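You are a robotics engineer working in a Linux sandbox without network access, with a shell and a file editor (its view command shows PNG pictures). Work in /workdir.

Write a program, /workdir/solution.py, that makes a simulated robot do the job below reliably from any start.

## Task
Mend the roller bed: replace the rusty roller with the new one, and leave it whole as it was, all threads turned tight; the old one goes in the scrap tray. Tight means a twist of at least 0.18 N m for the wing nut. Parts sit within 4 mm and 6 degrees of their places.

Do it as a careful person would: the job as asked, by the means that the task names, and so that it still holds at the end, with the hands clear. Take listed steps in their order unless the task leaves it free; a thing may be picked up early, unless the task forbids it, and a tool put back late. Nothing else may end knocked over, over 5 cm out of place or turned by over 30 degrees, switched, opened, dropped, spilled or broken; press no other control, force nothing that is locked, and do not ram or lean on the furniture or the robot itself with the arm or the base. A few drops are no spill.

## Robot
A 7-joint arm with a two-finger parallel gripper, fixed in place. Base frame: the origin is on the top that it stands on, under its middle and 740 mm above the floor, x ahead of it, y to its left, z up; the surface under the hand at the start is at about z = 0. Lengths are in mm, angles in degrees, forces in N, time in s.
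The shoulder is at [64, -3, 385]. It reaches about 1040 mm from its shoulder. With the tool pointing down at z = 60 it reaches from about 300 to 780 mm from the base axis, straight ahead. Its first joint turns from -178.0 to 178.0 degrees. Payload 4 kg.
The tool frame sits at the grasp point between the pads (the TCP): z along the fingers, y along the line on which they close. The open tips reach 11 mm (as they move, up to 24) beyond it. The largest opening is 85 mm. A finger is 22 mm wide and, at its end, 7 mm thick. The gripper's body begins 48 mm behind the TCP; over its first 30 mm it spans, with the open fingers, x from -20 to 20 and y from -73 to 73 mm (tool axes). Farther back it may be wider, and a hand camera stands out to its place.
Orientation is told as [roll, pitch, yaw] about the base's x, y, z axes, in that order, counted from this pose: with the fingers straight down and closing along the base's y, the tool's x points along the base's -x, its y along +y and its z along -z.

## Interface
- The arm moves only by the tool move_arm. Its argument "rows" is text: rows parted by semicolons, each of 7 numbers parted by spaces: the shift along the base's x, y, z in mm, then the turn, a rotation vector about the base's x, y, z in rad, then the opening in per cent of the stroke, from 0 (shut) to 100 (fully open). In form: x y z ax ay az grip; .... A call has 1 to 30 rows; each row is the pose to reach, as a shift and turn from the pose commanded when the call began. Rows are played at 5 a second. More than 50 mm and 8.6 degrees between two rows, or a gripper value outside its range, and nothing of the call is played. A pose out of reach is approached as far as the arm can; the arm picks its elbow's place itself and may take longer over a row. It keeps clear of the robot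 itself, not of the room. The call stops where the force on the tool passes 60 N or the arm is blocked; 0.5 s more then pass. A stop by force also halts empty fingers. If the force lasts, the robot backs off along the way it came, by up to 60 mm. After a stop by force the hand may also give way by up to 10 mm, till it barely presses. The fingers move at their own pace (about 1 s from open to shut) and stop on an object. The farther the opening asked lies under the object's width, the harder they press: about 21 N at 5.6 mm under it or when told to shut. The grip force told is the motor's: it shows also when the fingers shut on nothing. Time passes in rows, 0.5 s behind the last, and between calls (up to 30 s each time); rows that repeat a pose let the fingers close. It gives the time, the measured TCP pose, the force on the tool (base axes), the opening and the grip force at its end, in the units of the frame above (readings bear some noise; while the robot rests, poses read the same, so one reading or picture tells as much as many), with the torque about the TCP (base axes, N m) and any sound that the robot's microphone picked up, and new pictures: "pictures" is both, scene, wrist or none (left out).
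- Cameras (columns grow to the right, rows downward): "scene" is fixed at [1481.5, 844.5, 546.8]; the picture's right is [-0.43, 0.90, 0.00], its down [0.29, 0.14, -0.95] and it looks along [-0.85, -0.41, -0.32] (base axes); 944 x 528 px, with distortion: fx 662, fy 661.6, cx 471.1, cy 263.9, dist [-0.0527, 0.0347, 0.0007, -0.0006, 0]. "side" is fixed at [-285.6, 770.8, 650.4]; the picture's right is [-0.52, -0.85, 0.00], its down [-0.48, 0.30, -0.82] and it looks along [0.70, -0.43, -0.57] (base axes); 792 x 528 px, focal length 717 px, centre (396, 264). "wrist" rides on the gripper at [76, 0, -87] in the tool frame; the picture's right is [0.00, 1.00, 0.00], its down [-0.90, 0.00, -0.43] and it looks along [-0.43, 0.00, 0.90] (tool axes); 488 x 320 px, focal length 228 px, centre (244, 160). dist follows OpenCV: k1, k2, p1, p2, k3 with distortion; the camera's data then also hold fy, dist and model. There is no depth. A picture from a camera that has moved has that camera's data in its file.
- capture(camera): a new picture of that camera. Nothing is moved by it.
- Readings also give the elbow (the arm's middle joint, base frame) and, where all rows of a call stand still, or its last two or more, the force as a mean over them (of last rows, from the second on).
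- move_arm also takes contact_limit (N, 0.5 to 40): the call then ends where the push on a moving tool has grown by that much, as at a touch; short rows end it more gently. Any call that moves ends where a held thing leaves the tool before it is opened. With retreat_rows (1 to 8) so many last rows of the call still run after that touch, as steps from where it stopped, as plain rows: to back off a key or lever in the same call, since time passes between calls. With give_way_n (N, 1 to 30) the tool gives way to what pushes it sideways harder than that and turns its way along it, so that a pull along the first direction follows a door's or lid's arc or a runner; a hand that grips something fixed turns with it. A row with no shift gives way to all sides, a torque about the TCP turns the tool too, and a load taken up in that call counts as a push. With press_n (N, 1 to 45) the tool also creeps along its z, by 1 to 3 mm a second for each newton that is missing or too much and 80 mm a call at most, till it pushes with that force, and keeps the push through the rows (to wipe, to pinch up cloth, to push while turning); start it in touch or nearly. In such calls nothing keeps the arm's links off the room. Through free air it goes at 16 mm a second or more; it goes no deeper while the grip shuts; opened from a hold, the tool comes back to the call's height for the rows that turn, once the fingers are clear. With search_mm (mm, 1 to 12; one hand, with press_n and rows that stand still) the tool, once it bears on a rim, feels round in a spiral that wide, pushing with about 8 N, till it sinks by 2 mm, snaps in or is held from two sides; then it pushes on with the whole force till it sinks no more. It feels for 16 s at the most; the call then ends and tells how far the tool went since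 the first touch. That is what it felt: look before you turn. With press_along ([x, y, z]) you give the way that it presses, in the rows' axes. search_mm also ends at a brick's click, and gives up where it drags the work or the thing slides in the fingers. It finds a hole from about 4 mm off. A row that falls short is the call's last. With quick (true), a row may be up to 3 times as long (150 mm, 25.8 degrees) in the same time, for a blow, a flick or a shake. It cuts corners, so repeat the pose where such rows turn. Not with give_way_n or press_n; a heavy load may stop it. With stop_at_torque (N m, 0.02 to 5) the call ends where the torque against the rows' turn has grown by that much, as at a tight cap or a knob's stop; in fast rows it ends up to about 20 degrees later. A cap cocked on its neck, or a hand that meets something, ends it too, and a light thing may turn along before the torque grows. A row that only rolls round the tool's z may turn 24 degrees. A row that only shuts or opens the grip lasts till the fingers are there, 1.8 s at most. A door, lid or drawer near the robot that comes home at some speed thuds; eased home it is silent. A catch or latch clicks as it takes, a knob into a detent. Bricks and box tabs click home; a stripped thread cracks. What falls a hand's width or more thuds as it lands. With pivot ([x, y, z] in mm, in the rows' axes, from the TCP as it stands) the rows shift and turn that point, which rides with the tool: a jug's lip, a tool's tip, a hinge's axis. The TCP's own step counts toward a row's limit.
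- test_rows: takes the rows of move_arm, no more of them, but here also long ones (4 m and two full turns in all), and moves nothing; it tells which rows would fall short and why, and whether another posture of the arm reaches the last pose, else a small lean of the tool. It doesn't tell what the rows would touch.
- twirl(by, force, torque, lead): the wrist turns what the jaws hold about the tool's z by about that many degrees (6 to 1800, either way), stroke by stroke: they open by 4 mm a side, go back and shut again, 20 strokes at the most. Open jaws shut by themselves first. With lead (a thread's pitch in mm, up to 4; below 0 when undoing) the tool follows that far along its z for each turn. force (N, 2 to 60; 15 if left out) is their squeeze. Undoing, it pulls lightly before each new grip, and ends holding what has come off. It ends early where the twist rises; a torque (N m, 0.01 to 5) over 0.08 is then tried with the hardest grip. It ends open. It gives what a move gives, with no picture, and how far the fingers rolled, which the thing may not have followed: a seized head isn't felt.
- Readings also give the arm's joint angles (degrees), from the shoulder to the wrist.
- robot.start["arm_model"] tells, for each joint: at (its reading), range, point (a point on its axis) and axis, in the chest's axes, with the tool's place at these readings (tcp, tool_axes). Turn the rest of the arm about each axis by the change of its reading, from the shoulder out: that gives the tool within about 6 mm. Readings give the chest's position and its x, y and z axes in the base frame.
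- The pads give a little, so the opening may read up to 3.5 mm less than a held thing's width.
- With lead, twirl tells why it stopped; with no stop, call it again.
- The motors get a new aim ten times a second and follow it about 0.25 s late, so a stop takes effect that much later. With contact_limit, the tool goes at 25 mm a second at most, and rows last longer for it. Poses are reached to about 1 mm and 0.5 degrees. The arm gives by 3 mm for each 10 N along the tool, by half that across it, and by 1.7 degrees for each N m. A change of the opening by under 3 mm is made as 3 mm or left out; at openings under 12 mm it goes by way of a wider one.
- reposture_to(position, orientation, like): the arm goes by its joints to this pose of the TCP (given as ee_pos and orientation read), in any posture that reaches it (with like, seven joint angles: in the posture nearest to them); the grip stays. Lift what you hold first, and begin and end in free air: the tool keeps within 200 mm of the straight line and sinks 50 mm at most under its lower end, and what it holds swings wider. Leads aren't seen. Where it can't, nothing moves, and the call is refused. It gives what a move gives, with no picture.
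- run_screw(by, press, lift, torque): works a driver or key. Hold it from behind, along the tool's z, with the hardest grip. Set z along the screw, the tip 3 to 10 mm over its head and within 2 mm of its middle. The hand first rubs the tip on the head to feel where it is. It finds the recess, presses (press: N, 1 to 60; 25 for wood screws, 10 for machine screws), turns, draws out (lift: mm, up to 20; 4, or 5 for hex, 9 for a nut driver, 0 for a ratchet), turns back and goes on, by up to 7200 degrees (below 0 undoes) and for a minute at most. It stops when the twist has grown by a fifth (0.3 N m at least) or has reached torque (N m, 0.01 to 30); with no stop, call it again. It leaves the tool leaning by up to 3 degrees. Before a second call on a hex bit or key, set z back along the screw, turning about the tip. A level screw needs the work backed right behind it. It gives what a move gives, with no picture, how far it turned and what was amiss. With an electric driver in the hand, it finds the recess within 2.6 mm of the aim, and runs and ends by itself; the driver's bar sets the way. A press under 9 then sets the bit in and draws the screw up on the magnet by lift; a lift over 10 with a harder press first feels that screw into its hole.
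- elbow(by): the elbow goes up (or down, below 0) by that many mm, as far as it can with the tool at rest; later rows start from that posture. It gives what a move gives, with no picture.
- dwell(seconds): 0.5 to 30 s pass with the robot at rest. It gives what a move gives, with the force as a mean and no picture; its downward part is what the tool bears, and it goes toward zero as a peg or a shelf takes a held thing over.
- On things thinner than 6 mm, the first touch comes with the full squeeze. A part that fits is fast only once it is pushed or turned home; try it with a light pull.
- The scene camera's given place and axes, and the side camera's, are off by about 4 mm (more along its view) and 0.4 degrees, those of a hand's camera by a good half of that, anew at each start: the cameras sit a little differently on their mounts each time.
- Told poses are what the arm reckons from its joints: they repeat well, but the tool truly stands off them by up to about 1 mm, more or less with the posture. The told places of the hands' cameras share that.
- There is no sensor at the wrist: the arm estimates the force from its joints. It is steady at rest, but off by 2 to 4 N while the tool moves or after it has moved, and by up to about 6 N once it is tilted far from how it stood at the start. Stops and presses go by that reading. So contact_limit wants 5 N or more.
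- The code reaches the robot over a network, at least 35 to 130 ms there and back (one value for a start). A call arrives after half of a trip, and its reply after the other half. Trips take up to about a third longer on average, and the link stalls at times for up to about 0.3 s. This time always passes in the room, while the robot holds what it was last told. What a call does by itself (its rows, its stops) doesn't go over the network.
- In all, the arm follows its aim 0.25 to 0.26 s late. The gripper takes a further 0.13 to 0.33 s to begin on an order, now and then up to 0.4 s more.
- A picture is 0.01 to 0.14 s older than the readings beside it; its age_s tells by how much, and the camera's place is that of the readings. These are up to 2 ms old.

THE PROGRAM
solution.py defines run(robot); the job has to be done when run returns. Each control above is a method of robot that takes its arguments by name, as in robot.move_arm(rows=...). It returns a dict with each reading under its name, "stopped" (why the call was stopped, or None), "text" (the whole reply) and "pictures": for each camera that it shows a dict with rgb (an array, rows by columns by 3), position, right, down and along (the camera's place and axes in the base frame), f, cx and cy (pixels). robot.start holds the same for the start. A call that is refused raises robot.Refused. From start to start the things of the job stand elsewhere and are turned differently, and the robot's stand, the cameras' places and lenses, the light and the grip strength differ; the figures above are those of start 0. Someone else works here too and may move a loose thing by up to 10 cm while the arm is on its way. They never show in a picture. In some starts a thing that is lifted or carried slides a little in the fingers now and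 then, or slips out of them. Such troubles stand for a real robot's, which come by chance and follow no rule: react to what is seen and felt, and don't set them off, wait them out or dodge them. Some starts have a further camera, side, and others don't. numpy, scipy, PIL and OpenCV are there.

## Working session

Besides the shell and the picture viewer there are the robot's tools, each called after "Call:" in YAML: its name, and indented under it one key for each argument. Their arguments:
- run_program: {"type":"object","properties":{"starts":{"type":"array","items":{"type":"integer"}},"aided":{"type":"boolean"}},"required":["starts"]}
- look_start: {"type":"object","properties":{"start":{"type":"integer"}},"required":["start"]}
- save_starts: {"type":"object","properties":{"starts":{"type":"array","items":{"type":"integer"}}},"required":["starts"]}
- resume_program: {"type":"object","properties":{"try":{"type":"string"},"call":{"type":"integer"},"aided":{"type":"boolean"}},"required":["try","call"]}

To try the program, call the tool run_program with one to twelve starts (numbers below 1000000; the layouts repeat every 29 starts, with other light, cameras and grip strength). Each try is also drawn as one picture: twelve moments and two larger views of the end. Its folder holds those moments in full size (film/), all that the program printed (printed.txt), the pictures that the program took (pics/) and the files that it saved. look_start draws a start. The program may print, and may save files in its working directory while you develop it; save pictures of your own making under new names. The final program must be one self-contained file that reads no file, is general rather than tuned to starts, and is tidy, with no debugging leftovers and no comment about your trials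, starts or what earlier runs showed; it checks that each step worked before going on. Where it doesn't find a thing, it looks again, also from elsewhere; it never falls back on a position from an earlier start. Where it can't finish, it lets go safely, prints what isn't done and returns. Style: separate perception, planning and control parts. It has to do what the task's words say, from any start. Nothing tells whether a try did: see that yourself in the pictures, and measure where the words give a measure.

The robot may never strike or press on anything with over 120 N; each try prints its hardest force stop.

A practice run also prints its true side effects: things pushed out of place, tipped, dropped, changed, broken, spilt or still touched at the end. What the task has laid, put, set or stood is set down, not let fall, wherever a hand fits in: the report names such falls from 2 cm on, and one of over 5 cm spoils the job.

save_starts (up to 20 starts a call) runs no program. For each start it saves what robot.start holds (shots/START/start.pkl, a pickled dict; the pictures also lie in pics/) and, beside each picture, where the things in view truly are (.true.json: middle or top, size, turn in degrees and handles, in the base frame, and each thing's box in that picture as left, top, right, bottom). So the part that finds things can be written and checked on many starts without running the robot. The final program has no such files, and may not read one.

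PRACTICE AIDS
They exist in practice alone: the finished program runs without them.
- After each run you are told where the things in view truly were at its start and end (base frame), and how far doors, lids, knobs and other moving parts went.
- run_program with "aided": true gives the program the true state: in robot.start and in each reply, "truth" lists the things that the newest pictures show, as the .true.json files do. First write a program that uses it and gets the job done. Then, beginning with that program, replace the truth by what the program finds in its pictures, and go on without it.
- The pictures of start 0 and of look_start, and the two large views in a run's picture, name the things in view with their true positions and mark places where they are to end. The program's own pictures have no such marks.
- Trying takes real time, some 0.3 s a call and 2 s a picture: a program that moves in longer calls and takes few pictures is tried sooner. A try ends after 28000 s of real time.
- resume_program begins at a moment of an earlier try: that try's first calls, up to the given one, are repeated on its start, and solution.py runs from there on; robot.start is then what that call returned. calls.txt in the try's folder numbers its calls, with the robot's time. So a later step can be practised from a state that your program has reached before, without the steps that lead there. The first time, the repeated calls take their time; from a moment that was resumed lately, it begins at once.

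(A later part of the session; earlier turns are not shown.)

```bash
cd /workdir && cat src/20_plan.py
```

```text
# ======================================================================================
# Planning: reach, room and paths
# ======================================================================================

TOOL_DOWN = np.diag([-1.0, 1.0, -1.0])
SHOULDER, WRIST_TO_TCP = np.array([60.0, 0.0, 385.0]), 309.5
EASY_REACH, MOST_REACH, MOST_WRIST_ANGLE = 700.0, 722.0, 135.0
FAR_OUT = 730.0         # beyond this the arm brakes badly on its way down
HOVER = 45.0


def bearing(point):
    return float(np.degrees(np.arctan2(point[1] - SHOULDER[1], point[0] - SHOULDER[0])))


def hand_down(point, heading):
    """The tool pointing down, with its camera side toward `heading`."""
    return Pose(point, turn("z", heading + 180) @ TOOL_DOWN)


def wrist_angle(tool):
    """About how far the last joint stands from the middle of its range."""
    return wrap(tool.yaw - bearing(tool.p))


def wrist_place(tool):
    """Where the wrist is as seen from the shoulder, and how near the robot's body lets it come there."""
    wrist = tool.backed(WRIST_TO_TCP).p
    return wrist - SHOULDER, float(np.interp(bearing(wrist), (45, 115, 150, 180), (262, 330, 330, 300)))


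def strain(tool):
    """How hard a pose is for the arm: 0 if easy, infinite if it is out of reach."""
    wrist, least = wrist_place(tool)
    reach, out, angle = np.linalg.norm(wrist), np.hypot(*wrist[:2]), abs(wrist_angle(tool))
    if out < least or reach > MOST_REACH or angle > MOST_WRIST_ANGLE:
        return np.inf
    return 0.5 * max(0.0, reach - EASY_REACH) + 0.3 * max(0.0, least + 30 - out) + 0.5 * max(0.0, angle - 100)


def within_reach(tool):
    """A pose, shifted in or out as far as the arm needs."""
    wrist, least = wrist_place(tool)
    out = np.hypot(*wrist[:2])
    wanted = np.clip(out, least - 5, np.sqrt(max((MOST_REACH + 5) ** 2 - wrist[2] ** 2, least ** 2)))
    return tool.shifted(wrist * (1, 1, 0) * (wanted / out - 1))


class Solids:
    """Boxes, stacked for quick tests."""

    def __init__(self, boxes):
        self.centres = np.array([box.frame((box.low + box.high) / 2) for box in boxes])
        self.axes = np.array([box.frame.R for box in boxes])
        self.halves = np.array([(box.high - box.low) / 2 for box in boxes])

    def gap(self, pose, fixed):
        """The least gap between these boxes, riding on a pose, and fixed ones; below 0 if they meet."""
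        axes = pose.R @ self.axes
        apart = fixed.centres - pose(self.centres)[:, None]
        cosines = np.abs(axes.transpose(0, 2, 1)[:, None] @ fixed.axes)
        own = np.abs(apart @ axes) - self.halves[:, None] - np.einsum("mfab,fb->mfa", cosines, fixed.halves)
        other = (np.abs(np.einsum("mfi,fib->mfb", apart, fixed.axes)) - fixed.halves
                 - np.einsum("mfab,ma->mfb", cosines, self.halves))
        return float(np.maximum(own.max(-1), other.max(-1)).min())


SIGHT_LINE = Solids([Box((-3, -3, 15), (3, 3, 115), Pose((0, 0, 12), turn("y", 142)))])     # from the pads to the camera


class World:
    """What is known of the work place."""

    def __init__(self):
        self.bed = self.bench = None
        self.fixed, self.things, self.blocked = list(STAND_BOXES), [], []

    def boxes(self, *without):
        return self.fixed + [box for thing in self.things if thing not in without for box in thing.boxes]

    def obstacles(self, *without):
        """All that the hand has to keep clear of, the bench top included."""
        return Solids(self.boxes(*without) + [Box.standing(4000, 4000, 0, foot=-100)])


def line(start, end, step=30.0):
    """Poses along a straight move."""
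    count = int(max(1, np.ceil(start.distance(end) / step), np.ceil(start.angle(end) / 7)))
    return [start.toward(end, k / count) for k in range(1, count + 1)]


def arc(start, end, step=30.0, bulge=0.0):
    """Poses along a move around the shoulder that turns the wrist the way its range allows."""
    swing = wrap(bearing(end.p) - bearing(start.p))
    spin = swing + wrist_angle(end) - wrist_angle(start)

    def swung(pose, around, about):
        return Pose(SHOULDER + turn("z", around) @ (pose.p - SHOULDER), turn("z", about) @ pose.R)

    rest = swung(end, -swing, -spin)
    radius = max(np.linalg.norm((pose.p - SHOULDER)[:2]) for pose in (start, end))
    length = np.hypot(start.distance(rest), np.radians(swing) * radius) + 2.5 * abs(bulge)
    count = int(max(1, np.ceil(length / step), np.ceil((abs(spin) + start.angle(rest)) / 7)))
    aside = bulge * np.cross((0, 0, 1), end.p - start.p) / max(start.distance(end), 100)
    return [within_reach(swung(start.toward(rest, t), swing * t, spin * t).shifted(aside * np.sin(np.pi * t)))
            for t in np.arange(1, count + 1) / count]


def cheapest(options, extra):
    """Of (cost, option) pairs, the one whose cost with the dearer test `extra` is least; (inf, None) if none will do."""
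    best, least = None, np.inf
    for cost, option in sorted(options, key=lambda pair: pair[0]):
        if cost >= least:
            break
        cost += extra(option)
        if cost < least:
            best, least = option, cost
    return least, best


def tightness(gap, least, easy):
    """The cost of a gap: 0 from `easy` on, infinite below `least`."""
    return np.inf if gap < least else 4.0 * max(0.0, easy - gap)


def plan_route(start, end, riding, obstacles):
    """The legs of a low and free way from one pose to another: up, across and down."""
    riding = Solids(riding)
    wanted = np.clip(min(riding.gap(start, obstacles), riding.gap(end, obstacles)) - 0.5, 4, 10)

    def across(height, bulge, step):
        return arc(start.at_height(height), end.at_height(height), step, bulge)

    def extra(way):
        poses = [within_reach(start.at_height(way[0]))] + across(*way, 12)
        return 10 * tightness(min(riding.gap(pose, obstacles) for pose in poses), 0, wanted)

    low = max(start.p[2], end.p[2])
    _, way = cheapest([(rise + 0.5 * abs(bulge), (low + rise, bulge)) for rise in range(0, max(int(440 - low), 1), 10)
                       for bulge in (0, -50, 50, -100, 100)], extra)
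    if way is None:
        raise Blocked("there is no free way for the hand")
    top_start, top_end = start.at_height(way[0]), end.at_height(way[0])
    down = line(top_end, end, 30 if np.linalg.norm((end.p - SHOULDER)[:2]) < FAR_OUT else 6)
    legs = [(start, top_start, line(start, top_start)), (top_start, top_end, across(*way, 30)), (top_end, end, down)]
    return [[within_reach(pose) for pose in poses] for begin, finish, poses in legs if not begin.near(finish, 0.2, 0.1)]


def free_height(world, thing, pose):
    """How far over a pose a thing is free of all else, such as a stud that runs through it."""
    body, obstacles = Solids(thing.kind.boxes), world.obstacles(thing)
    return next((height for height in np.arange(35.0, 140.0, 2.0) if body.gap(pose.raised(height), obstacles) > 5), HOVER)


def open_above(body, pose, obstacles):
    """Whether a body can come straight down to a pose."""
    return all(body.gap(pose.raised(height), obstacles) > 3 for height in (20, 45, 70, 95, 130))


def plan_look(point, distance, heading, riding, obstacles):
    """A pose from which the hand camera sees a point, with the hand as near in line with `heading` as may be."""
    options, riding = [], Solids(riding)
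    outward = turn("z", bearing(point))
    for spin, lean, more in itertools.product(range(-180, 180, 30), (0, -12, 12, -24, -36), (0, 40, 80, 130, 200)):
        axes = outward @ turn("y", lean) @ outward.T @ hand_down(point, heading + spin).R
        tool = Pose(point, axes).backed(distance + more)
        options.append((0.2 * abs(wrap(spin, 180)) + 0.02 * abs(wrist_angle(tool)) + 2 * abs(lean) + 0.5 * more + strain(tool), tool))
    return cheapest(options, lambda tool: tightness(riding.gap(tool, obstacles), 12, 12))[1]


# ======================================================================================
# Planning: grips and places
# ======================================================================================

@dataclass
class Grip:
    """A way to take a thing: its pose, turned as its symmetry allows, and its pose in the tool's frame."""
    pose: Pose
    hold: Pose
    opening: float

    @property
    def tool(self):
        return self.pose @ self.hold.inverse()


def usual_hold(kind, flip=0, along=0.0, higher=0.0, pitch=0.0):
    """A thing's pose in the tool's frame; `flip` is 180 for the hand the other way round."""
    x, y, z = np.add(kind.grip, (along, 0, higher))
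    return hand_down((-x if flip and kind.symmetric else x, y, z), flip).turned("y", pitch).inverse()


def usual_opening(kind):
    return kind.width + (14 if kind.round else 18)


def rolled(kind, pose):
    """(cost, pose) for the poses of a thing that differ only by a roller's turn about its axis."""
    return [(1.5 * abs(roll), pose.turned("x", roll)) for roll in (range(-39, 40, 3) if kind.round else [0])]


def alike(kind, pose):
    """(cost, pose) for the poses in which a thing looks the same. Bars keep their way round if they can."""
    flips = [(0, pose)] + [(250 if kind in (GUIDE, BRIDGE) else 10, pose.turned("z", 180))] * kind.symmetric
    return [(cost + more, other) for cost, flipped in flips for more, other in rolled(kind, flipped)]


def level(kind, pose):
    """A roller's pose with its frame turned upright about its axis."""
    return pose.turned("x", -np.degrees(np.arctan2(pose.R[2, 1], pose.R[2, 2]))) if kind.round else pose


def hand_cost(tool, opening, obstacles):
    """The cost of bringing the open hand to a pose along its axis. Its boxes are generous, so at a pinch they may touch."""
    hand = Solids(hand_boxes(opening))
    room = min(hand.gap(tool.backed(back), obstacles) + 0.1 * back for back in (0, 15, 30, HOVER))
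    return tightness(room, -2.5, 5.0) + 100 * max(0.0, 1.0 - room)


def plan_grip(world, thing, onward):
    """The best free grip of a thing, or None. `onward(hold)` is the cost of what is to follow."""
    kind, obstacles, options, later = thing.kind, world.obstacles(thing), [], {}
    for flip, askew, along, higher, pitch in itertools.product(
            (0, 180), (0, -15, 15, -30, 30) if kind is NUT else (0,), (0,) if thing.seated else kind.shifts,
            (0, 5) if kind.round else (0, 2.5), (0, -10, 10, -20, 20)):
        hold = usual_hold(kind, flip, along, higher, pitch).turned("z", askew)
        tool = hold.inverse()
        for cost, pose in rolled(kind, thing.pose):
            cost += 1.5 * abs(askew)
            cost += abs(along) * (1 if kind.round else 4) + higher * (2 if kind.round else 20) + 2.5 * abs(pitch)
            cost += strain(pose @ tool) + strain((pose @ tool).backed(HOVER))
            options += [(cost + 2 * less, Grip(pose, hold, usual_opening(kind) - less)) for less in (0, 4, 8)]

    def extra(grip):
        cost = hand_cost(grip.tool, grip.opening, obstacles) + 60 * (SIGHT_LINE.gap(grip.tool, obstacles) < 0)
        if cost < np.inf and grip.hold not in later:
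            later[grip.hold] = min(400.0, onward(grip.hold))
        return cost + later.get(grip.hold, 0.0)

    return cheapest(options, extra)[1]


def plan_setting(world, thing, hold, goal):
    """The cost and the pose, alike to `goal`, in which a held thing is best set down."""
    obstacles, tool = world.obstacles(thing), hold.inverse()
    options = [(cost + strain(pose @ tool) + strain((pose @ tool).raised(70)), pose) for cost, pose in alike(thing.kind, goal)]
    return cheapest(options, lambda pose: hand_cost(pose @ tool, thing.kind.width + 10, obstacles))


def free_places(world, thing, kind, near, boxes, step, yaws):
    """(cost, level pose) for the places on the bench that have room for a thing.

    They are to be near, and the way there is to lead over bare bench, where a slip does no harm.
    """
    bench, bed = world.bench, moved([Box.standing(GUIDE_SIZE[0], 2 * RAIL_Y, RAIL_TOP)], world.bed)
    room, edge = bench.room_map(boxes + bed), bench.distance_map(bench.top)
    unsafe = ((bench.room_map(world.boxes(thing) + bed) < 20) | (edge < 35)).astype(np.float32)
    centres = disc(world.bed.p, 460, step)
    centres = centres[(read(room, bench.cells(centres)) > 15) & (read(edge, bench.cells(centres)) > 20)]
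    ways = near.p + (centres - near.p)[:, None] * np.linspace(0, 1, 24)[:, None]
    far = np.linalg.norm((centres - near.p)[:, :2], axis=1) * (1 + 2.5 * read(unsafe, bench.cells(ways)).mean(1))
    poses = with_yaws(centres, near.yaw + yaws)
    half = np.max([box.points().max(0) for box in kind.boxes], 0)
    spine = bench.cells(placed(poses, grid(np.linspace(-1, 1, 13) * (half[0] - half[1] / 2), [0], [0])))
    spare_room, spare_edge = (read(distances, spine).min(1) - half[1] for distances in (room, edge))
    bare = read(bench.bare.astype(np.float32), spine).mean(1)
    costs = (np.add.outer(far, 0.6 * np.abs(yaws)).ravel()
             + 4 * np.maximum(0, 32 - spare_room) + 4 * np.maximum(0, 50 - spare_edge) + 400 * (1 - bare))
    fit = (spare_room > 7) & (spare_edge > 12) & (bare > 0.6)
    return [(cost, (*row, kind.lying_z)) for cost, row in zip(costs[fit], poses[fit])]


def places_on_bed(world, kind, near):
    """(cost, level pose) for a side guide that lies across the outer rollers, or the bridge across the guides."""
    poses = [Pose.flat(end * x, 0, 90, GUIDE_TOP) for x in range(45, 116, 10) for end in (-1, 1) if kind is BRIDGE]
    for first, last, shift in grid(range(-60, 61, 15), range(-60, 61, 15), range(-32, 33, 16)) if kind is GUIDE else ():
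        yaw = np.degrees(np.arctan2(last - first, SLOTS_X[-1] - SLOTS_X[0]))
        poses.append(Pose.flat(0, (first + last) / 2, yaw, SLOT_Z + ROLLER_RADIUS) @ Pose((shift, 0, 0)))
    poses = [(300 + 2 * abs(wrap(pose.yaw, 90)), world.bed @ pose.turned("z", flip)) for pose in poses for flip in (0, 180)]
    return [(cost + pose.distance(near), (*pose.p[:2], pose.yaw, pose.p[2])) for cost, pose in poses]


def retaking_cost(kind, pose, obstacles):
    """The cost of taking a thing from a pose with the hand upright."""
    tools = [pose @ usual_hold(kind, flip).inverse() for flip in (0, 180)]
    return min(strain(tool) + strain(tool.raised(90)) + hand_cost(tool, usual_opening(kind) - 4, obstacles) for tool in tools)


def plan_freeing(world, thing):
    """For a thing that lies too close to others: any Grip of it, and the tool's way that draws it into the open."""
    kind, obstacles, grips = thing.kind, world.obstacles(thing), []
    corners = np.concatenate([box.points() for box in kind.boxes])
    centre = corners.mean(0) * (1, 1, 0) if kind.small else np.multiply(kind.grip, (0, 1, 0))
    heights = (10, 16) if kind.round else np.maximum(corners[:, 2].max() + np.array([4, 14]), 26)
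    for yaw, along, height, pitch, spare in itertools.product(
            range(0, 360, 15 if kind.small else 180), [0] if kind.small else np.linspace(-0.65, 0.65, 13) * kind.reach,
            heights, (0, -15, 15), (12, 5)):
        tool = hand_down(centre + (along, 0, height), yaw).turned("y", pitch)
        width = np.ptp(tool.local(corners)[:, 1]) if kind.small else kind.width
        grips.append((0.3 * abs(along) + 3 * height + abs(pitch) - 3 * spare + strain(thing.pose @ tool) + 100,
                      Grip(thing.pose, tool.inverse(), width + spare)))
    _, grip = cheapest(grips, lambda grip: hand_cost(grip.tool, grip.opening, obstacles))
    if grip is None or thing.pose.p[2] > kind.lying_z + 8:
        return None, None
    start, edge = grip.tool.raised(3), world.bench.distance_map(world.bench.top)
    riding = Solids(hand_boxes(grip.opening) + moved(kind.boxes, grip.hold))
    least = min(riding.gap(start, obstacles), 2) - 0.5

    def extra(pose):
        end = (pose @ grip.hold.inverse()).raised(3)
        if strain(end) == np.inf or any(riding.gap(at, obstacles) < least for at in line(start, end, 8)):
            return np.inf
        return 2 * retaking_cost(kind, pose, obstacles) + tightness(float(read(edge, world.bench.cells(pose.p))), 20, 45)

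    _, pose = cheapest([(np.linalg.norm(shift) + abs(spin) / 3, thing.pose.shifted(shift).turned("z", spin))
                        for shift in disc((0, 0), 96, 8) for spin in ((0, -45, 45, -90, 90) if kind.small else (0,))], extra)
    return grip, pose and (pose @ grip.hold.inverse()).raised(3)


def plan_parking(world, thing, near, holds):
    """A place on the bench where a thing, in one of the holds, can be set down; None if there is none.

    It leaves room for the others and for the hand at each of them.
    """
    kind, others = thing.kind, [other for other in world.things if other is not thing]
    waiting = [box for other in others if other.parking for box in moved(other.kind.boxes, other.parking)]
    hands = Solids([box for other in others if other.kind.width for pose in (other.pose, other.parking) if pose
                    for box in moved(finger_boxes(usual_opening(other.kind)), pose @ usual_hold(other.kind).inverse())])
    boxes = world.boxes(*([] if thing.seated else [thing])) + waiting + world.blocked
    obstacles, on_the_way = Solids(boxes), world.obstacles(*[other for other in world.things if other.seated], thing)
    body, hand = Solids(kind.boxes), Solids(hand_boxes(usual_opening(kind)))
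    tools = [(cost, hold.inverse(), Solids(hand_boxes(kind.width) + moved(kind.boxes, hold))) for cost, hold in holds]

    def extra(row):
        pose, least = Pose.flat(*row), np.inf
        for cost, tool, riding in tools:
            there = pose @ tool
            cost += 2 * strain(there)
            if cost >= least or strain(there.raised(130)) == np.inf:
                continue
            if body.gap(pose, hands) < 5 or not open_above(body, pose, obstacles):
                break
            cost += tightness(min(hand.gap(at, obstacles) for at in (there, there.raised(HOVER))), 6, 20)
            if cost < least and thing.seated:
                way = arc((near.at_height(STUD_TOP + 10) @ tool), there.raised(STUD_TOP + 10), 25)
                cost += 150 * any(riding.gap(at, on_the_way) < 5 for at in way)
            least = min(least, cost)
        return least + (retaking_cost(kind, pose, obstacles) if kind.upright and least < np.inf else 0)

    step, yaws = (8, np.arange(-120, 121, 30 if kind is NUT else 7.5)) if thing.seated else (16, np.arange(-180, 180, 15))
    _, best = cheapest(free_places(world, thing, kind, near, boxes, step, yaws), extra)
    return best and Pose.flat(*best)


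def plan_waiting(world, thing):
    """Where a part that is to come off the bed will wait."""
    holds = [(8 * abs(pitch), usual_hold(thing.kind, flip, pitch=pitch)) for flip in (0, 180) for pitch in (0, -20, 20)]
    holds = [(cost + strain(thing.pose @ hold.inverse()), hold) for cost, hold in holds]
    place = plan_parking(world, thing, thing.pose, [pair for pair in holds if pair[0] < np.inf])
    if place is None:
        raise Trouble(f"there is no free place for the {thing.kind.name}")
    return place


def tipping_hold(kind, hold):
    """For a toppled part in the hand: where it will stand, in the tool's frame, if let go well past its tipping point."""
    down = -kind.standing.R[2]
    spin = Rotation.from_rotvec(np.radians(30) * np.cross((0, 0, 1), down)).as_matrix()
    return hold @ kind.standing @ Pose().swung(kind.standing.p[2] * down, spin).inverse()


def tipping_cost(kind, hold):
    """Infinite if the leaning hand would meet the bench before the toppled part does."""
    hand = moved(hand_boxes(kind.width), tipping_hold(kind, hold).inverse())
    return tightness(min(box.points()[:, 2].min() for box in hand), -2, 0)


def drawn_back(tool):
    """A leaning hand, moved level away from what it held."""
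    return tool.shifted(-30 * tool.R[:, 2] * (1, 1, 0))


def plan_tipping(world, thing, hold):
    """Where a toppled part in this hold is to stand up, and the tool's pose for that; None if there is no room."""
    kind, upright, boxes = thing.kind, thing.kind.upright, world.boxes(thing) + world.blocked
    near, obstacles = thing.pose @ kind.standing, Solids(boxes)
    body, hand, forearm = Solids(upright.boxes), Solids(hand_boxes(kind.width + 7)), Solids([Box.standing(170, 170, 100)])
    tools = [Pose.flat(0, 0, flip) @ tipping_hold(kind, hold.turned("z", flip)).inverse() for flip in (0, 180)[:1 + kind.symmetric]]

    def extra(option):
        pose = Pose.flat(*option[0])
        tool, over = pose @ option[1], 10.0 * (pose.p[2] > 0)
        cost = strain(tool) + strain(drawn_back(tool)) + strain(drawn_back(tool).raised(110))
        if cost == np.inf or body.gap(pose.raised(over), obstacles) < 7 or not open_above(body, pose, obstacles):
            return np.inf
        cost += tightness(min(hand.gap(at.raised(up), obstacles) for at in (tool, drawn_back(tool)) for up in (over, HOVER)), 6, 20)
        cost += tightness(forearm.gap(Pose(drawn_back(tool).backed(WRIST_TO_TCP).p), obstacles), 0, 30)
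        return cost + (retaking_cost(upright, pose, obstacles) if cost < np.inf else 0)

    places = free_places(world, thing, upright, near, boxes, 12, np.arange(-180, 180, 10)) + places_on_bed(world, upright, near)
    _, best = cheapest([(cost, (row, tool)) for cost, row in places for tool in tools], extra)
    return best and (Pose.flat(*best[0]), Pose.flat(*best[0]) @ best[1])


def plan_scrapping(world, roller, hold, tray):
    """The cost and the pose in which a held roller is let go in the tray, as low as the leaning hand allows."""
    hand, body, tool = Solids(hand_boxes(roller.kind.width + 8)), Solids(ROLLER_BOXES), hold.inverse()
    obstacles, around, walls = world.obstacles(roller), Solids(world.boxes(roller, tray)), Solids(tray.boxes[:4])
    options = []
    for along, across, yaw in itertools.product((0, -8, 8, -16, 16, -22, 22), range(-32, 33, 8), (0, -10, 10)):
        goal = tray.pose @ Pose.flat(along, across, yaw, TRAY_FLOOR + ROLLER_RADIUS)
        cost = abs(along) + 0.5 * abs(across) + 2 * abs(yaw) + tightness(body.gap(goal, walls), 2.5, 12)
        if cost < np.inf and open_above(body, goal, around):
            options += [(cost + more + strain(pose @ tool) + strain((pose @ tool).raised(HOVER)), pose)
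                        for more, pose in alike(roller.kind, goal)]
    options = [(cost + 4 * lift, pose.raised(lift)) for cost, pose in options if cost < np.inf for lift in range(0, 18, 2)]
    return cheapest(options, lambda pose: tightness(hand.gap(pose @ tool, obstacles), 1.5, 3))
```

```bash
cd /workdir && cat src/30_control.py src/40_hand.py
```

```text
# ======================================================================================
# Control
# ======================================================================================

def tool_pose(reading):
    R = Rotation.from_euler("xyz", reading["orientation"], degrees=True).as_matrix()
    return Pose(reading["ee_pos"], R @ TOOL_DOWN)


class Arm:
    """Moves the tool to poses in the base frame. `pose` is where it is, `aim` where it was told to be."""

    STROKE, MOST_ROWS = 85.0, 30
    STILL = (np.zeros(3), np.zeros(3))

    def __init__(self, robot):
        self.robot, self.mount = robot, np.zeros(6)
        self.note(robot.start)
        self.aim, self.samples = self.pose, 1
        self.opening = min(self.width, self.STROKE)

    def note(self, reading):
        self.reading, self.pose = reading, tool_pose(reading)
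        self.width, self.lift, self.twist = reading["gripper_width"], reading["force"][2], reading["wrist_torque"][2]

    def play(self, steps, **options):
        """One call; steps are (shift, rotation vector) from the aim. True if the last one was reached."""
        grip = float(np.clip(100 * self.opening / self.STROKE, 0, 100))
        rows = ";".join(" ".join(f"{v:.4f}" for v in (*shift, *spin, grip)) for shift, spin in steps)
        self.note(self.robot.move_arm(rows=rows, **options))
        shift, spin = steps[-1]
        goal = Pose(self.aim.p + shift, Rotation.from_rotvec(spin).as_matrix() @ self.aim.R)
        stopped = self.reading["stopped"]
        if not stopped and goal.near(self.pose, 10, 5):
            self.aim = goal
            return True
        if "row's line" in (stopped or "") and np.any(shift):
            self.aim = self.aim.toward(goal, np.dot(self.pose.p - self.aim.p, shift) / np.dot(shift, shift))
        else:
            self.aim, self.samples = self.pose, 1
        return False

    def settle(self):
        """After a move through free air: let the measured pose correct what is known of the aim."""
        self.samples = min(self.samples + 1, 6)
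        self.aim = self.aim.toward(self.pose, 1 / self.samples)

    def follow(self, poses, **options):
        """Pass through closely spaced poses. True if the last one was reached."""
        poses = list(poses)
        while poses:
            steps = []
            while poses and len(steps) < self.MOST_ROWS and (not steps or self.aim.angle(poses[0]) < 170):
                pose = poses.pop(0)
                steps.append((pose.p - self.aim.p, Rotation.from_matrix(pose.R @ self.aim.R.T).as_rotvec()))
            if not self.play(steps, **options):
                return False
        return True

    def move(self, target):
        return self.follow(line(self.aim, target))

    def feel(self, target, force):
        """Move straight and slowly, stopping at a push of this force. True if the target was reached."""
        return self.follow(line(self.aim, target), contact_limit=force)

    def roll(self, degrees, rise=0.0, step=20.0, **options):
        """Turn the upright tool about its axis, anticlockwise from above. True if it got all the way."""
        count = int(np.ceil(abs(degrees) / step))
        return self.play([(np.array([0, 0, rise * t]), np.array([0, 0, np.radians(degrees * t)]))
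                          for t in np.arange(1, count + 1) / count], **options)

    def seek_hole(self, force, spread):
        """Press down and feel round in a spiral till what is held sinks in."""
        self.play([self.STILL] * 2, press_n=force, search_mm=spread)
        self.aim, self.samples = self.pose, 0

    def set_opening(self, opening):
        """Drive the fingers to an opening and wait till they rest; returns their width."""
        self.opening = opening
        for _ in range(3):
            before = self.width
            self.play([self.STILL])
            if abs(self.width - opening) < 3.5 or abs(self.width - before) < 0.3 or (opening == 0 and self.gripping):
                break
        return self.width

    @property
    def gripping(self):
        return self.reading["grip_force"] > 12

    def look(self):
        """What the hand camera sees past the fingers."""
        self.play([self.STILL], pictures="wrist")
        return View(self.reading["pictures"]["wrist"], self.mount).behind(moved(finger_boxes(self.width), self.pose), wholly=True)

    def fixed_views(self):
        """New pictures of the cameras in the room."""
        return [View(self.robot.capture(camera=name)["pictures"][name]) for name in self.robot.start["pictures"] if name != "wrist"]


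# ======================================================================================
# Skills: looking, taking and putting
# ======================================================================================

class Worker:
    """Handles things with the arm, checks each step and keeps the world up to date."""

    TOUCH, PUSH, PULL = 8.0, 12.0, 25.0
    NUDGES = [(0, 0, 0), (0, 0, 0), (0.9, 0, 0), (-0.9, 0, 0), (0, 0.9, 0), (0, -0.9, 0), (0, 0, 0.5), (0, 0, -0.5),
              (1.8, 0, 0), (-1.8, 0, 0), (0, 1.8, 0), (0, -1.8, 0)]

    def __init__(self, arm, world):
        self.arm, self.world = arm, world
        self.held = self.hold = None

    # ---- moving ----

    @property
    def held_pose(self):
        return level(self.held.kind, self.arm.pose @ self.hold)

    def riding(self):
        return hand_boxes(self.arm.width) + (moved(self.held.kind.boxes, self.hold) if self.held else [])

    def release(self):
        """Note that the held thing is out of the hand, and lies on the bench under it."""
        thing, pose = self.held, self.held_pose
        thing.pose, self.held = Pose.flat(*pose.p[:2], pose.yaw, thing.kind.lying_z), None
        return thing

    def check_hold(self):
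        if self.held and self.arm.width < self.held.kind.width - 5:
            raise Lost(self.release())

    def travel(self, target):
        for leg in plan_route(self.arm.aim, target, self.riding(), self.world.obstacles(self.held)):
            arrived = self.arm.follow(leg)
            self.check_hold()
            if not arrived:
                raise Blocked("the hand did not get through")
            self.arm.settle()

    def feel(self, target, force):
        arrived = self.arm.feel(target, force)
        self.check_hold()
        return arrived

    def back_off(self):
        """Draw the hand back from what it is at; if it is not carrying anything, it opens first."""
        arm = self.arm
        if not self.held and arm.opening == 0:
            arm.set_opening(min(arm.width + 12, Arm.STROKE))
        arm.feel(within_reach(arm.aim.raised(HOVER) if self.held else arm.aim.backed(HOVER)), self.PULL)

    # ---- looking ----

    def look_for(self, thing):
        """A view that heeds what all else that is known hides."""
        view = self.arm.look().behind(self.world.boxes(thing, self.held))
        self.check_hold()
        return view.behind(moved(self.held.kind.boxes, self.held_pose), wholly=True) if self.held else view

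    def look_from(self, point, distance, heading, thing):
        """A view of a point from about this distance, or None if the hand cannot get there."""
        tool = plan_look(point, distance, heading, self.riding(), self.world.obstacles(self.held))
        if tool is None:
            return None
        try:
            self.travel(tool)
        except Blocked:
            return None
        return self.look_for(thing)

    def locate(self, thing):
        """Find a thing that is not where it was: from above that place, from higher up, then from all around."""
        kind, last = thing.kind.upright or thing.kind, thing.pose
        first, close, spread = (190, 110, 20) if kind is NUT else (280, 190, 60)
        looks = [(last.p * (1, 1, 0), first, 170), (last.p * (1, 1, 0), 330, 300)]
        looks += [(self.world.bed(offset), first + 30, 220) for offset in grid((0, -260, 260), (-130, 190), [0])]
        if not self.held:
            self.arm.set_opening(Arm.STROKE)
        for point, distance, radius in looks:
            view = self.look_from(point, distance, last.yaw + 90, thing)
            seen = view and search_fallen([view], kind, point, radius)
            if not seen or seen.quality < 0.55:
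                continue
            views = [self.look_from(seen.pose.p, close, seen.pose.yaw + angle, thing) for angle in (90, 30)]
            seen = search_fallen([other for other in views if other] + [view], kind, seen.pose.p, spread)
            if seen and seen.quality > SURE:
                turned = seen.kind.symmetric and abs(wrap(seen.pose.yaw - last.yaw)) > 90
                thing.kind, thing.pose, thing.lost = seen.kind, level(seen.kind, seen.pose.turned("z", 180 * turned)), False
                if thing.seat and self.in_seat(thing, thing.pose):
                    thing.pose = thing.seat
                return
        raise Trouble(f"the {kind.name} is nowhere to be seen")

    @staticmethod
    def in_seat(thing, pose):
        pose = level(thing.kind, pose.turned("z", 180 * (abs(wrap(pose.yaw - thing.seat.yaw)) > 90)))
        return pose.near(thing.seat, 5 if thing.kind.round else 3.5, 4)

    def inspect(self):
        """See how the held thing lies in the fingers now. False if that is not clear."""
        view = self.arm.look()
        self.check_hold()
        hold = None if self.held.kind.upright else find_in_hand(view, self.arm.pose, self.held.kind, self.hold)
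        self.hold = hold or self.hold
        return hold is not None

    # ---- taking ----

    def still_there(self, thing, grip, distance):
        """Look at a thing that is about to be taken, and correct the grip if it lies nearly as expected."""
        if thing.seated:
            return True
        seen = recheck([self.look_for(thing)], thing.kind, grip.pose)
        if seen is None or not seen.near(grip.pose, distance, 30 if thing.kind.small else 6):
            return False
        grip.pose, thing.pose = seen, level(thing.kind, seen)
        return True

    def close_on(self, thing, grip):
        """Bring the hand to a grip, making sure that the thing is there, and shut the fingers; returns their width."""
        arm = self.arm
        arm.set_opening(grip.opening)
        self.travel(grip.tool.backed(HOVER))
        if not self.still_there(thing, grip, 7):
            raise Lost(thing)
        arm.move(grip.tool.backed(HOVER - 10))
        arm.feel(grip.tool, self.PUSH)
        if arm.pose.distance(grip.tool) > 3.5 or not self.still_there(thing, grip, 4):
            raise Lost(thing)
        return arm.set_opening(0)

    def draw_free(self, thing):
        """Draw a thing that lies too close to others into the open, and find it there."""
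        arm, (grip, end) = self.arm, plan_freeing(self.world, thing)
        if end is None:
            raise Trouble(f"the hand cannot get at the {thing.kind.name}")
        if self.close_on(thing, grip) > 2 and arm.feel(arm.aim.raised(3), self.PULL):
            arm.feel(end, self.PULL)
            arm.feel(arm.aim.raised(-3), self.TOUCH)
            thing.pose = level(thing.kind, arm.pose @ grip.hold)
        raise Lost(thing)

    def take(self, thing, onward):
        """Grip a thing and lift it clear. `onward(hold)` is the cost of what is to follow."""
        grip = plan_grip(self.world, thing, onward) or self.draw_free(thing)
        if abs(self.close_on(thing, grip) - thing.kind.width) > 3:
            raise Lost(thing)
        self.held, self.hold = thing, self.arm.pose.inverse() @ grip.pose
        self.inspect()
        self.lift()

    def lift(self):
        thing, start = self.held, self.arm.aim
        height, thing.pose = free_height(self.world, thing, thing.pose), copy.copy(thing.pose)
        for x, y, _ in self.NUDGES:
            if self.feel(start.shifted((x, y, height)), self.PULL):
                if not self.inspect():
                    self.feel(within_reach(self.arm.aim.raised(15)), self.PULL)
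                return
            self.arm.move(self.arm.aim.raised(-2))
        self.arm.feel(start, self.TOUCH)
        self.held = None
        raise Lost(thing)

    # ---- putting ----

    def let_go(self, spare=10.0):
        """Open the fingers a little and draw the hand back; returns the pose in which the thing was left."""
        pose, thing = self.held_pose, self.release()
        self.arm.set_opening(thing.kind.width + spare)
        self.arm.move(within_reach(self.arm.aim.backed(HOVER)))
        return pose

    def hover_over(self, goal, height):
        """Bring the held thing over a goal; returns the pose, alike to the goal, that it is to take, or None."""
        _, pose = plan_setting(self.world, self.held, self.hold, goal)
        if pose:
            self.travel((pose @ self.hold.inverse()).raised(height))
        return pose

    def touch_down(self, tool):
        """Lower the hand to about a pose, till it meets something."""
        for _ in range(3):
            if self.feel(tool.raised(-4), self.TOUCH) or self.arm.pose.p[2] < tool.p[2] + 1.5:
                return

    def park(self):
        """Set the held thing down on a free place of the bench."""
        thing = self.held
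        if thing.parking and Solids(thing.kind.boxes).gap(thing.parking, Solids(self.world.boxes(thing))) < 4:
            thing.parking = None
        for _ in range(4):
            thing.parking = thing.parking or plan_parking(self.world, thing, self.held_pose, [(0, self.hold)])
            if thing.parking is None:
                break
            pose = self.hover_over(thing.parking, HOVER)
            if pose:
                self.inspect()
                tool = pose @ self.hold.inverse()
                self.arm.move(tool.raised(HOVER - 5))
                self.touch_down(tool)
                self.inspect()
                if self.held_pose.p[2] < pose.p[2] + (12 if thing.kind.small else 5):
                    self.let_go()
                    return
                self.feel(tool.raised(HOVER), self.PULL)
                self.world.blocked += moved(thing.kind.boxes, thing.parking)
            thing.parking = None
        raise Trouble(f"the {thing.kind.name} could not be set down")

    def stand_up(self, thing):
        """Take a part that lies on its side, lean the hand and let the part tip onto its foot."""
        arm, kind = self.arm, thing.kind
        self.take(thing, lambda hold: tipping_cost(kind, hold))
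        if tipping_cost(kind, self.hold) == np.inf:
            thing.parking = None
            self.park()
            return
        plan = plan_tipping(self.world, thing, self.hold)
        if plan is None:
            raise Trouble(f"there is no room to stand the {kind.name} up")
        place, tool = plan
        self.travel(tool.raised(HOVER))
        self.touch_down(tool)
        self.release()
        thing.kind, thing.pose = kind.upright, place
        arm.set_opening(kind.width + 7)
        arm.feel(drawn_back(arm.aim).raised(2), self.PULL)
        arm.feel(arm.aim.raised(HOVER), self.PULL)
        self.locate(thing)

    def insert(self):
        """Lower the held part into its seat on the bed and let it go there."""
        thing = self.held
        height = above = free_height(self.world, thing, thing.seat)
        pose = self.hover_over(thing.seat, height + 3)
        if pose is None:
            raise Setback(f"the {thing.kind.name} cannot be fitted as it is held")
        for x, y, yaw in self.NUDGES:
            self.inspect()
            tool = (pose @ Pose.flat(x, y, yaw)) @ self.hold.inverse()
            self.feel(tool.raised(above), self.PULL)
            self.feel(tool.raised(-4), self.PUSH)
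            self.inspect()
            above = self.held_pose.p[2] - pose.p[2]
            if above < 2.5:
                thing.pose = self.let_go()
                return
            above += 4
            self.feel(self.arm.aim.raised(4), self.PULL)
        self.feel((pose @ self.hold.inverse()).raised(height - HOVER), self.PULL)
        raise Setback(f"the {thing.kind.name} does not go into its seat")

    def see_again(self, thing):
        """Where a thing that has just been let go is seen to lie."""
        pose, quality = fit_edges([self.arm.look()], thing.kind.outline, thing.pose, (4, 4, 4, 0, 2, 2))
        if quality < 0.55:
            raise Lost(thing)
        return pose
```

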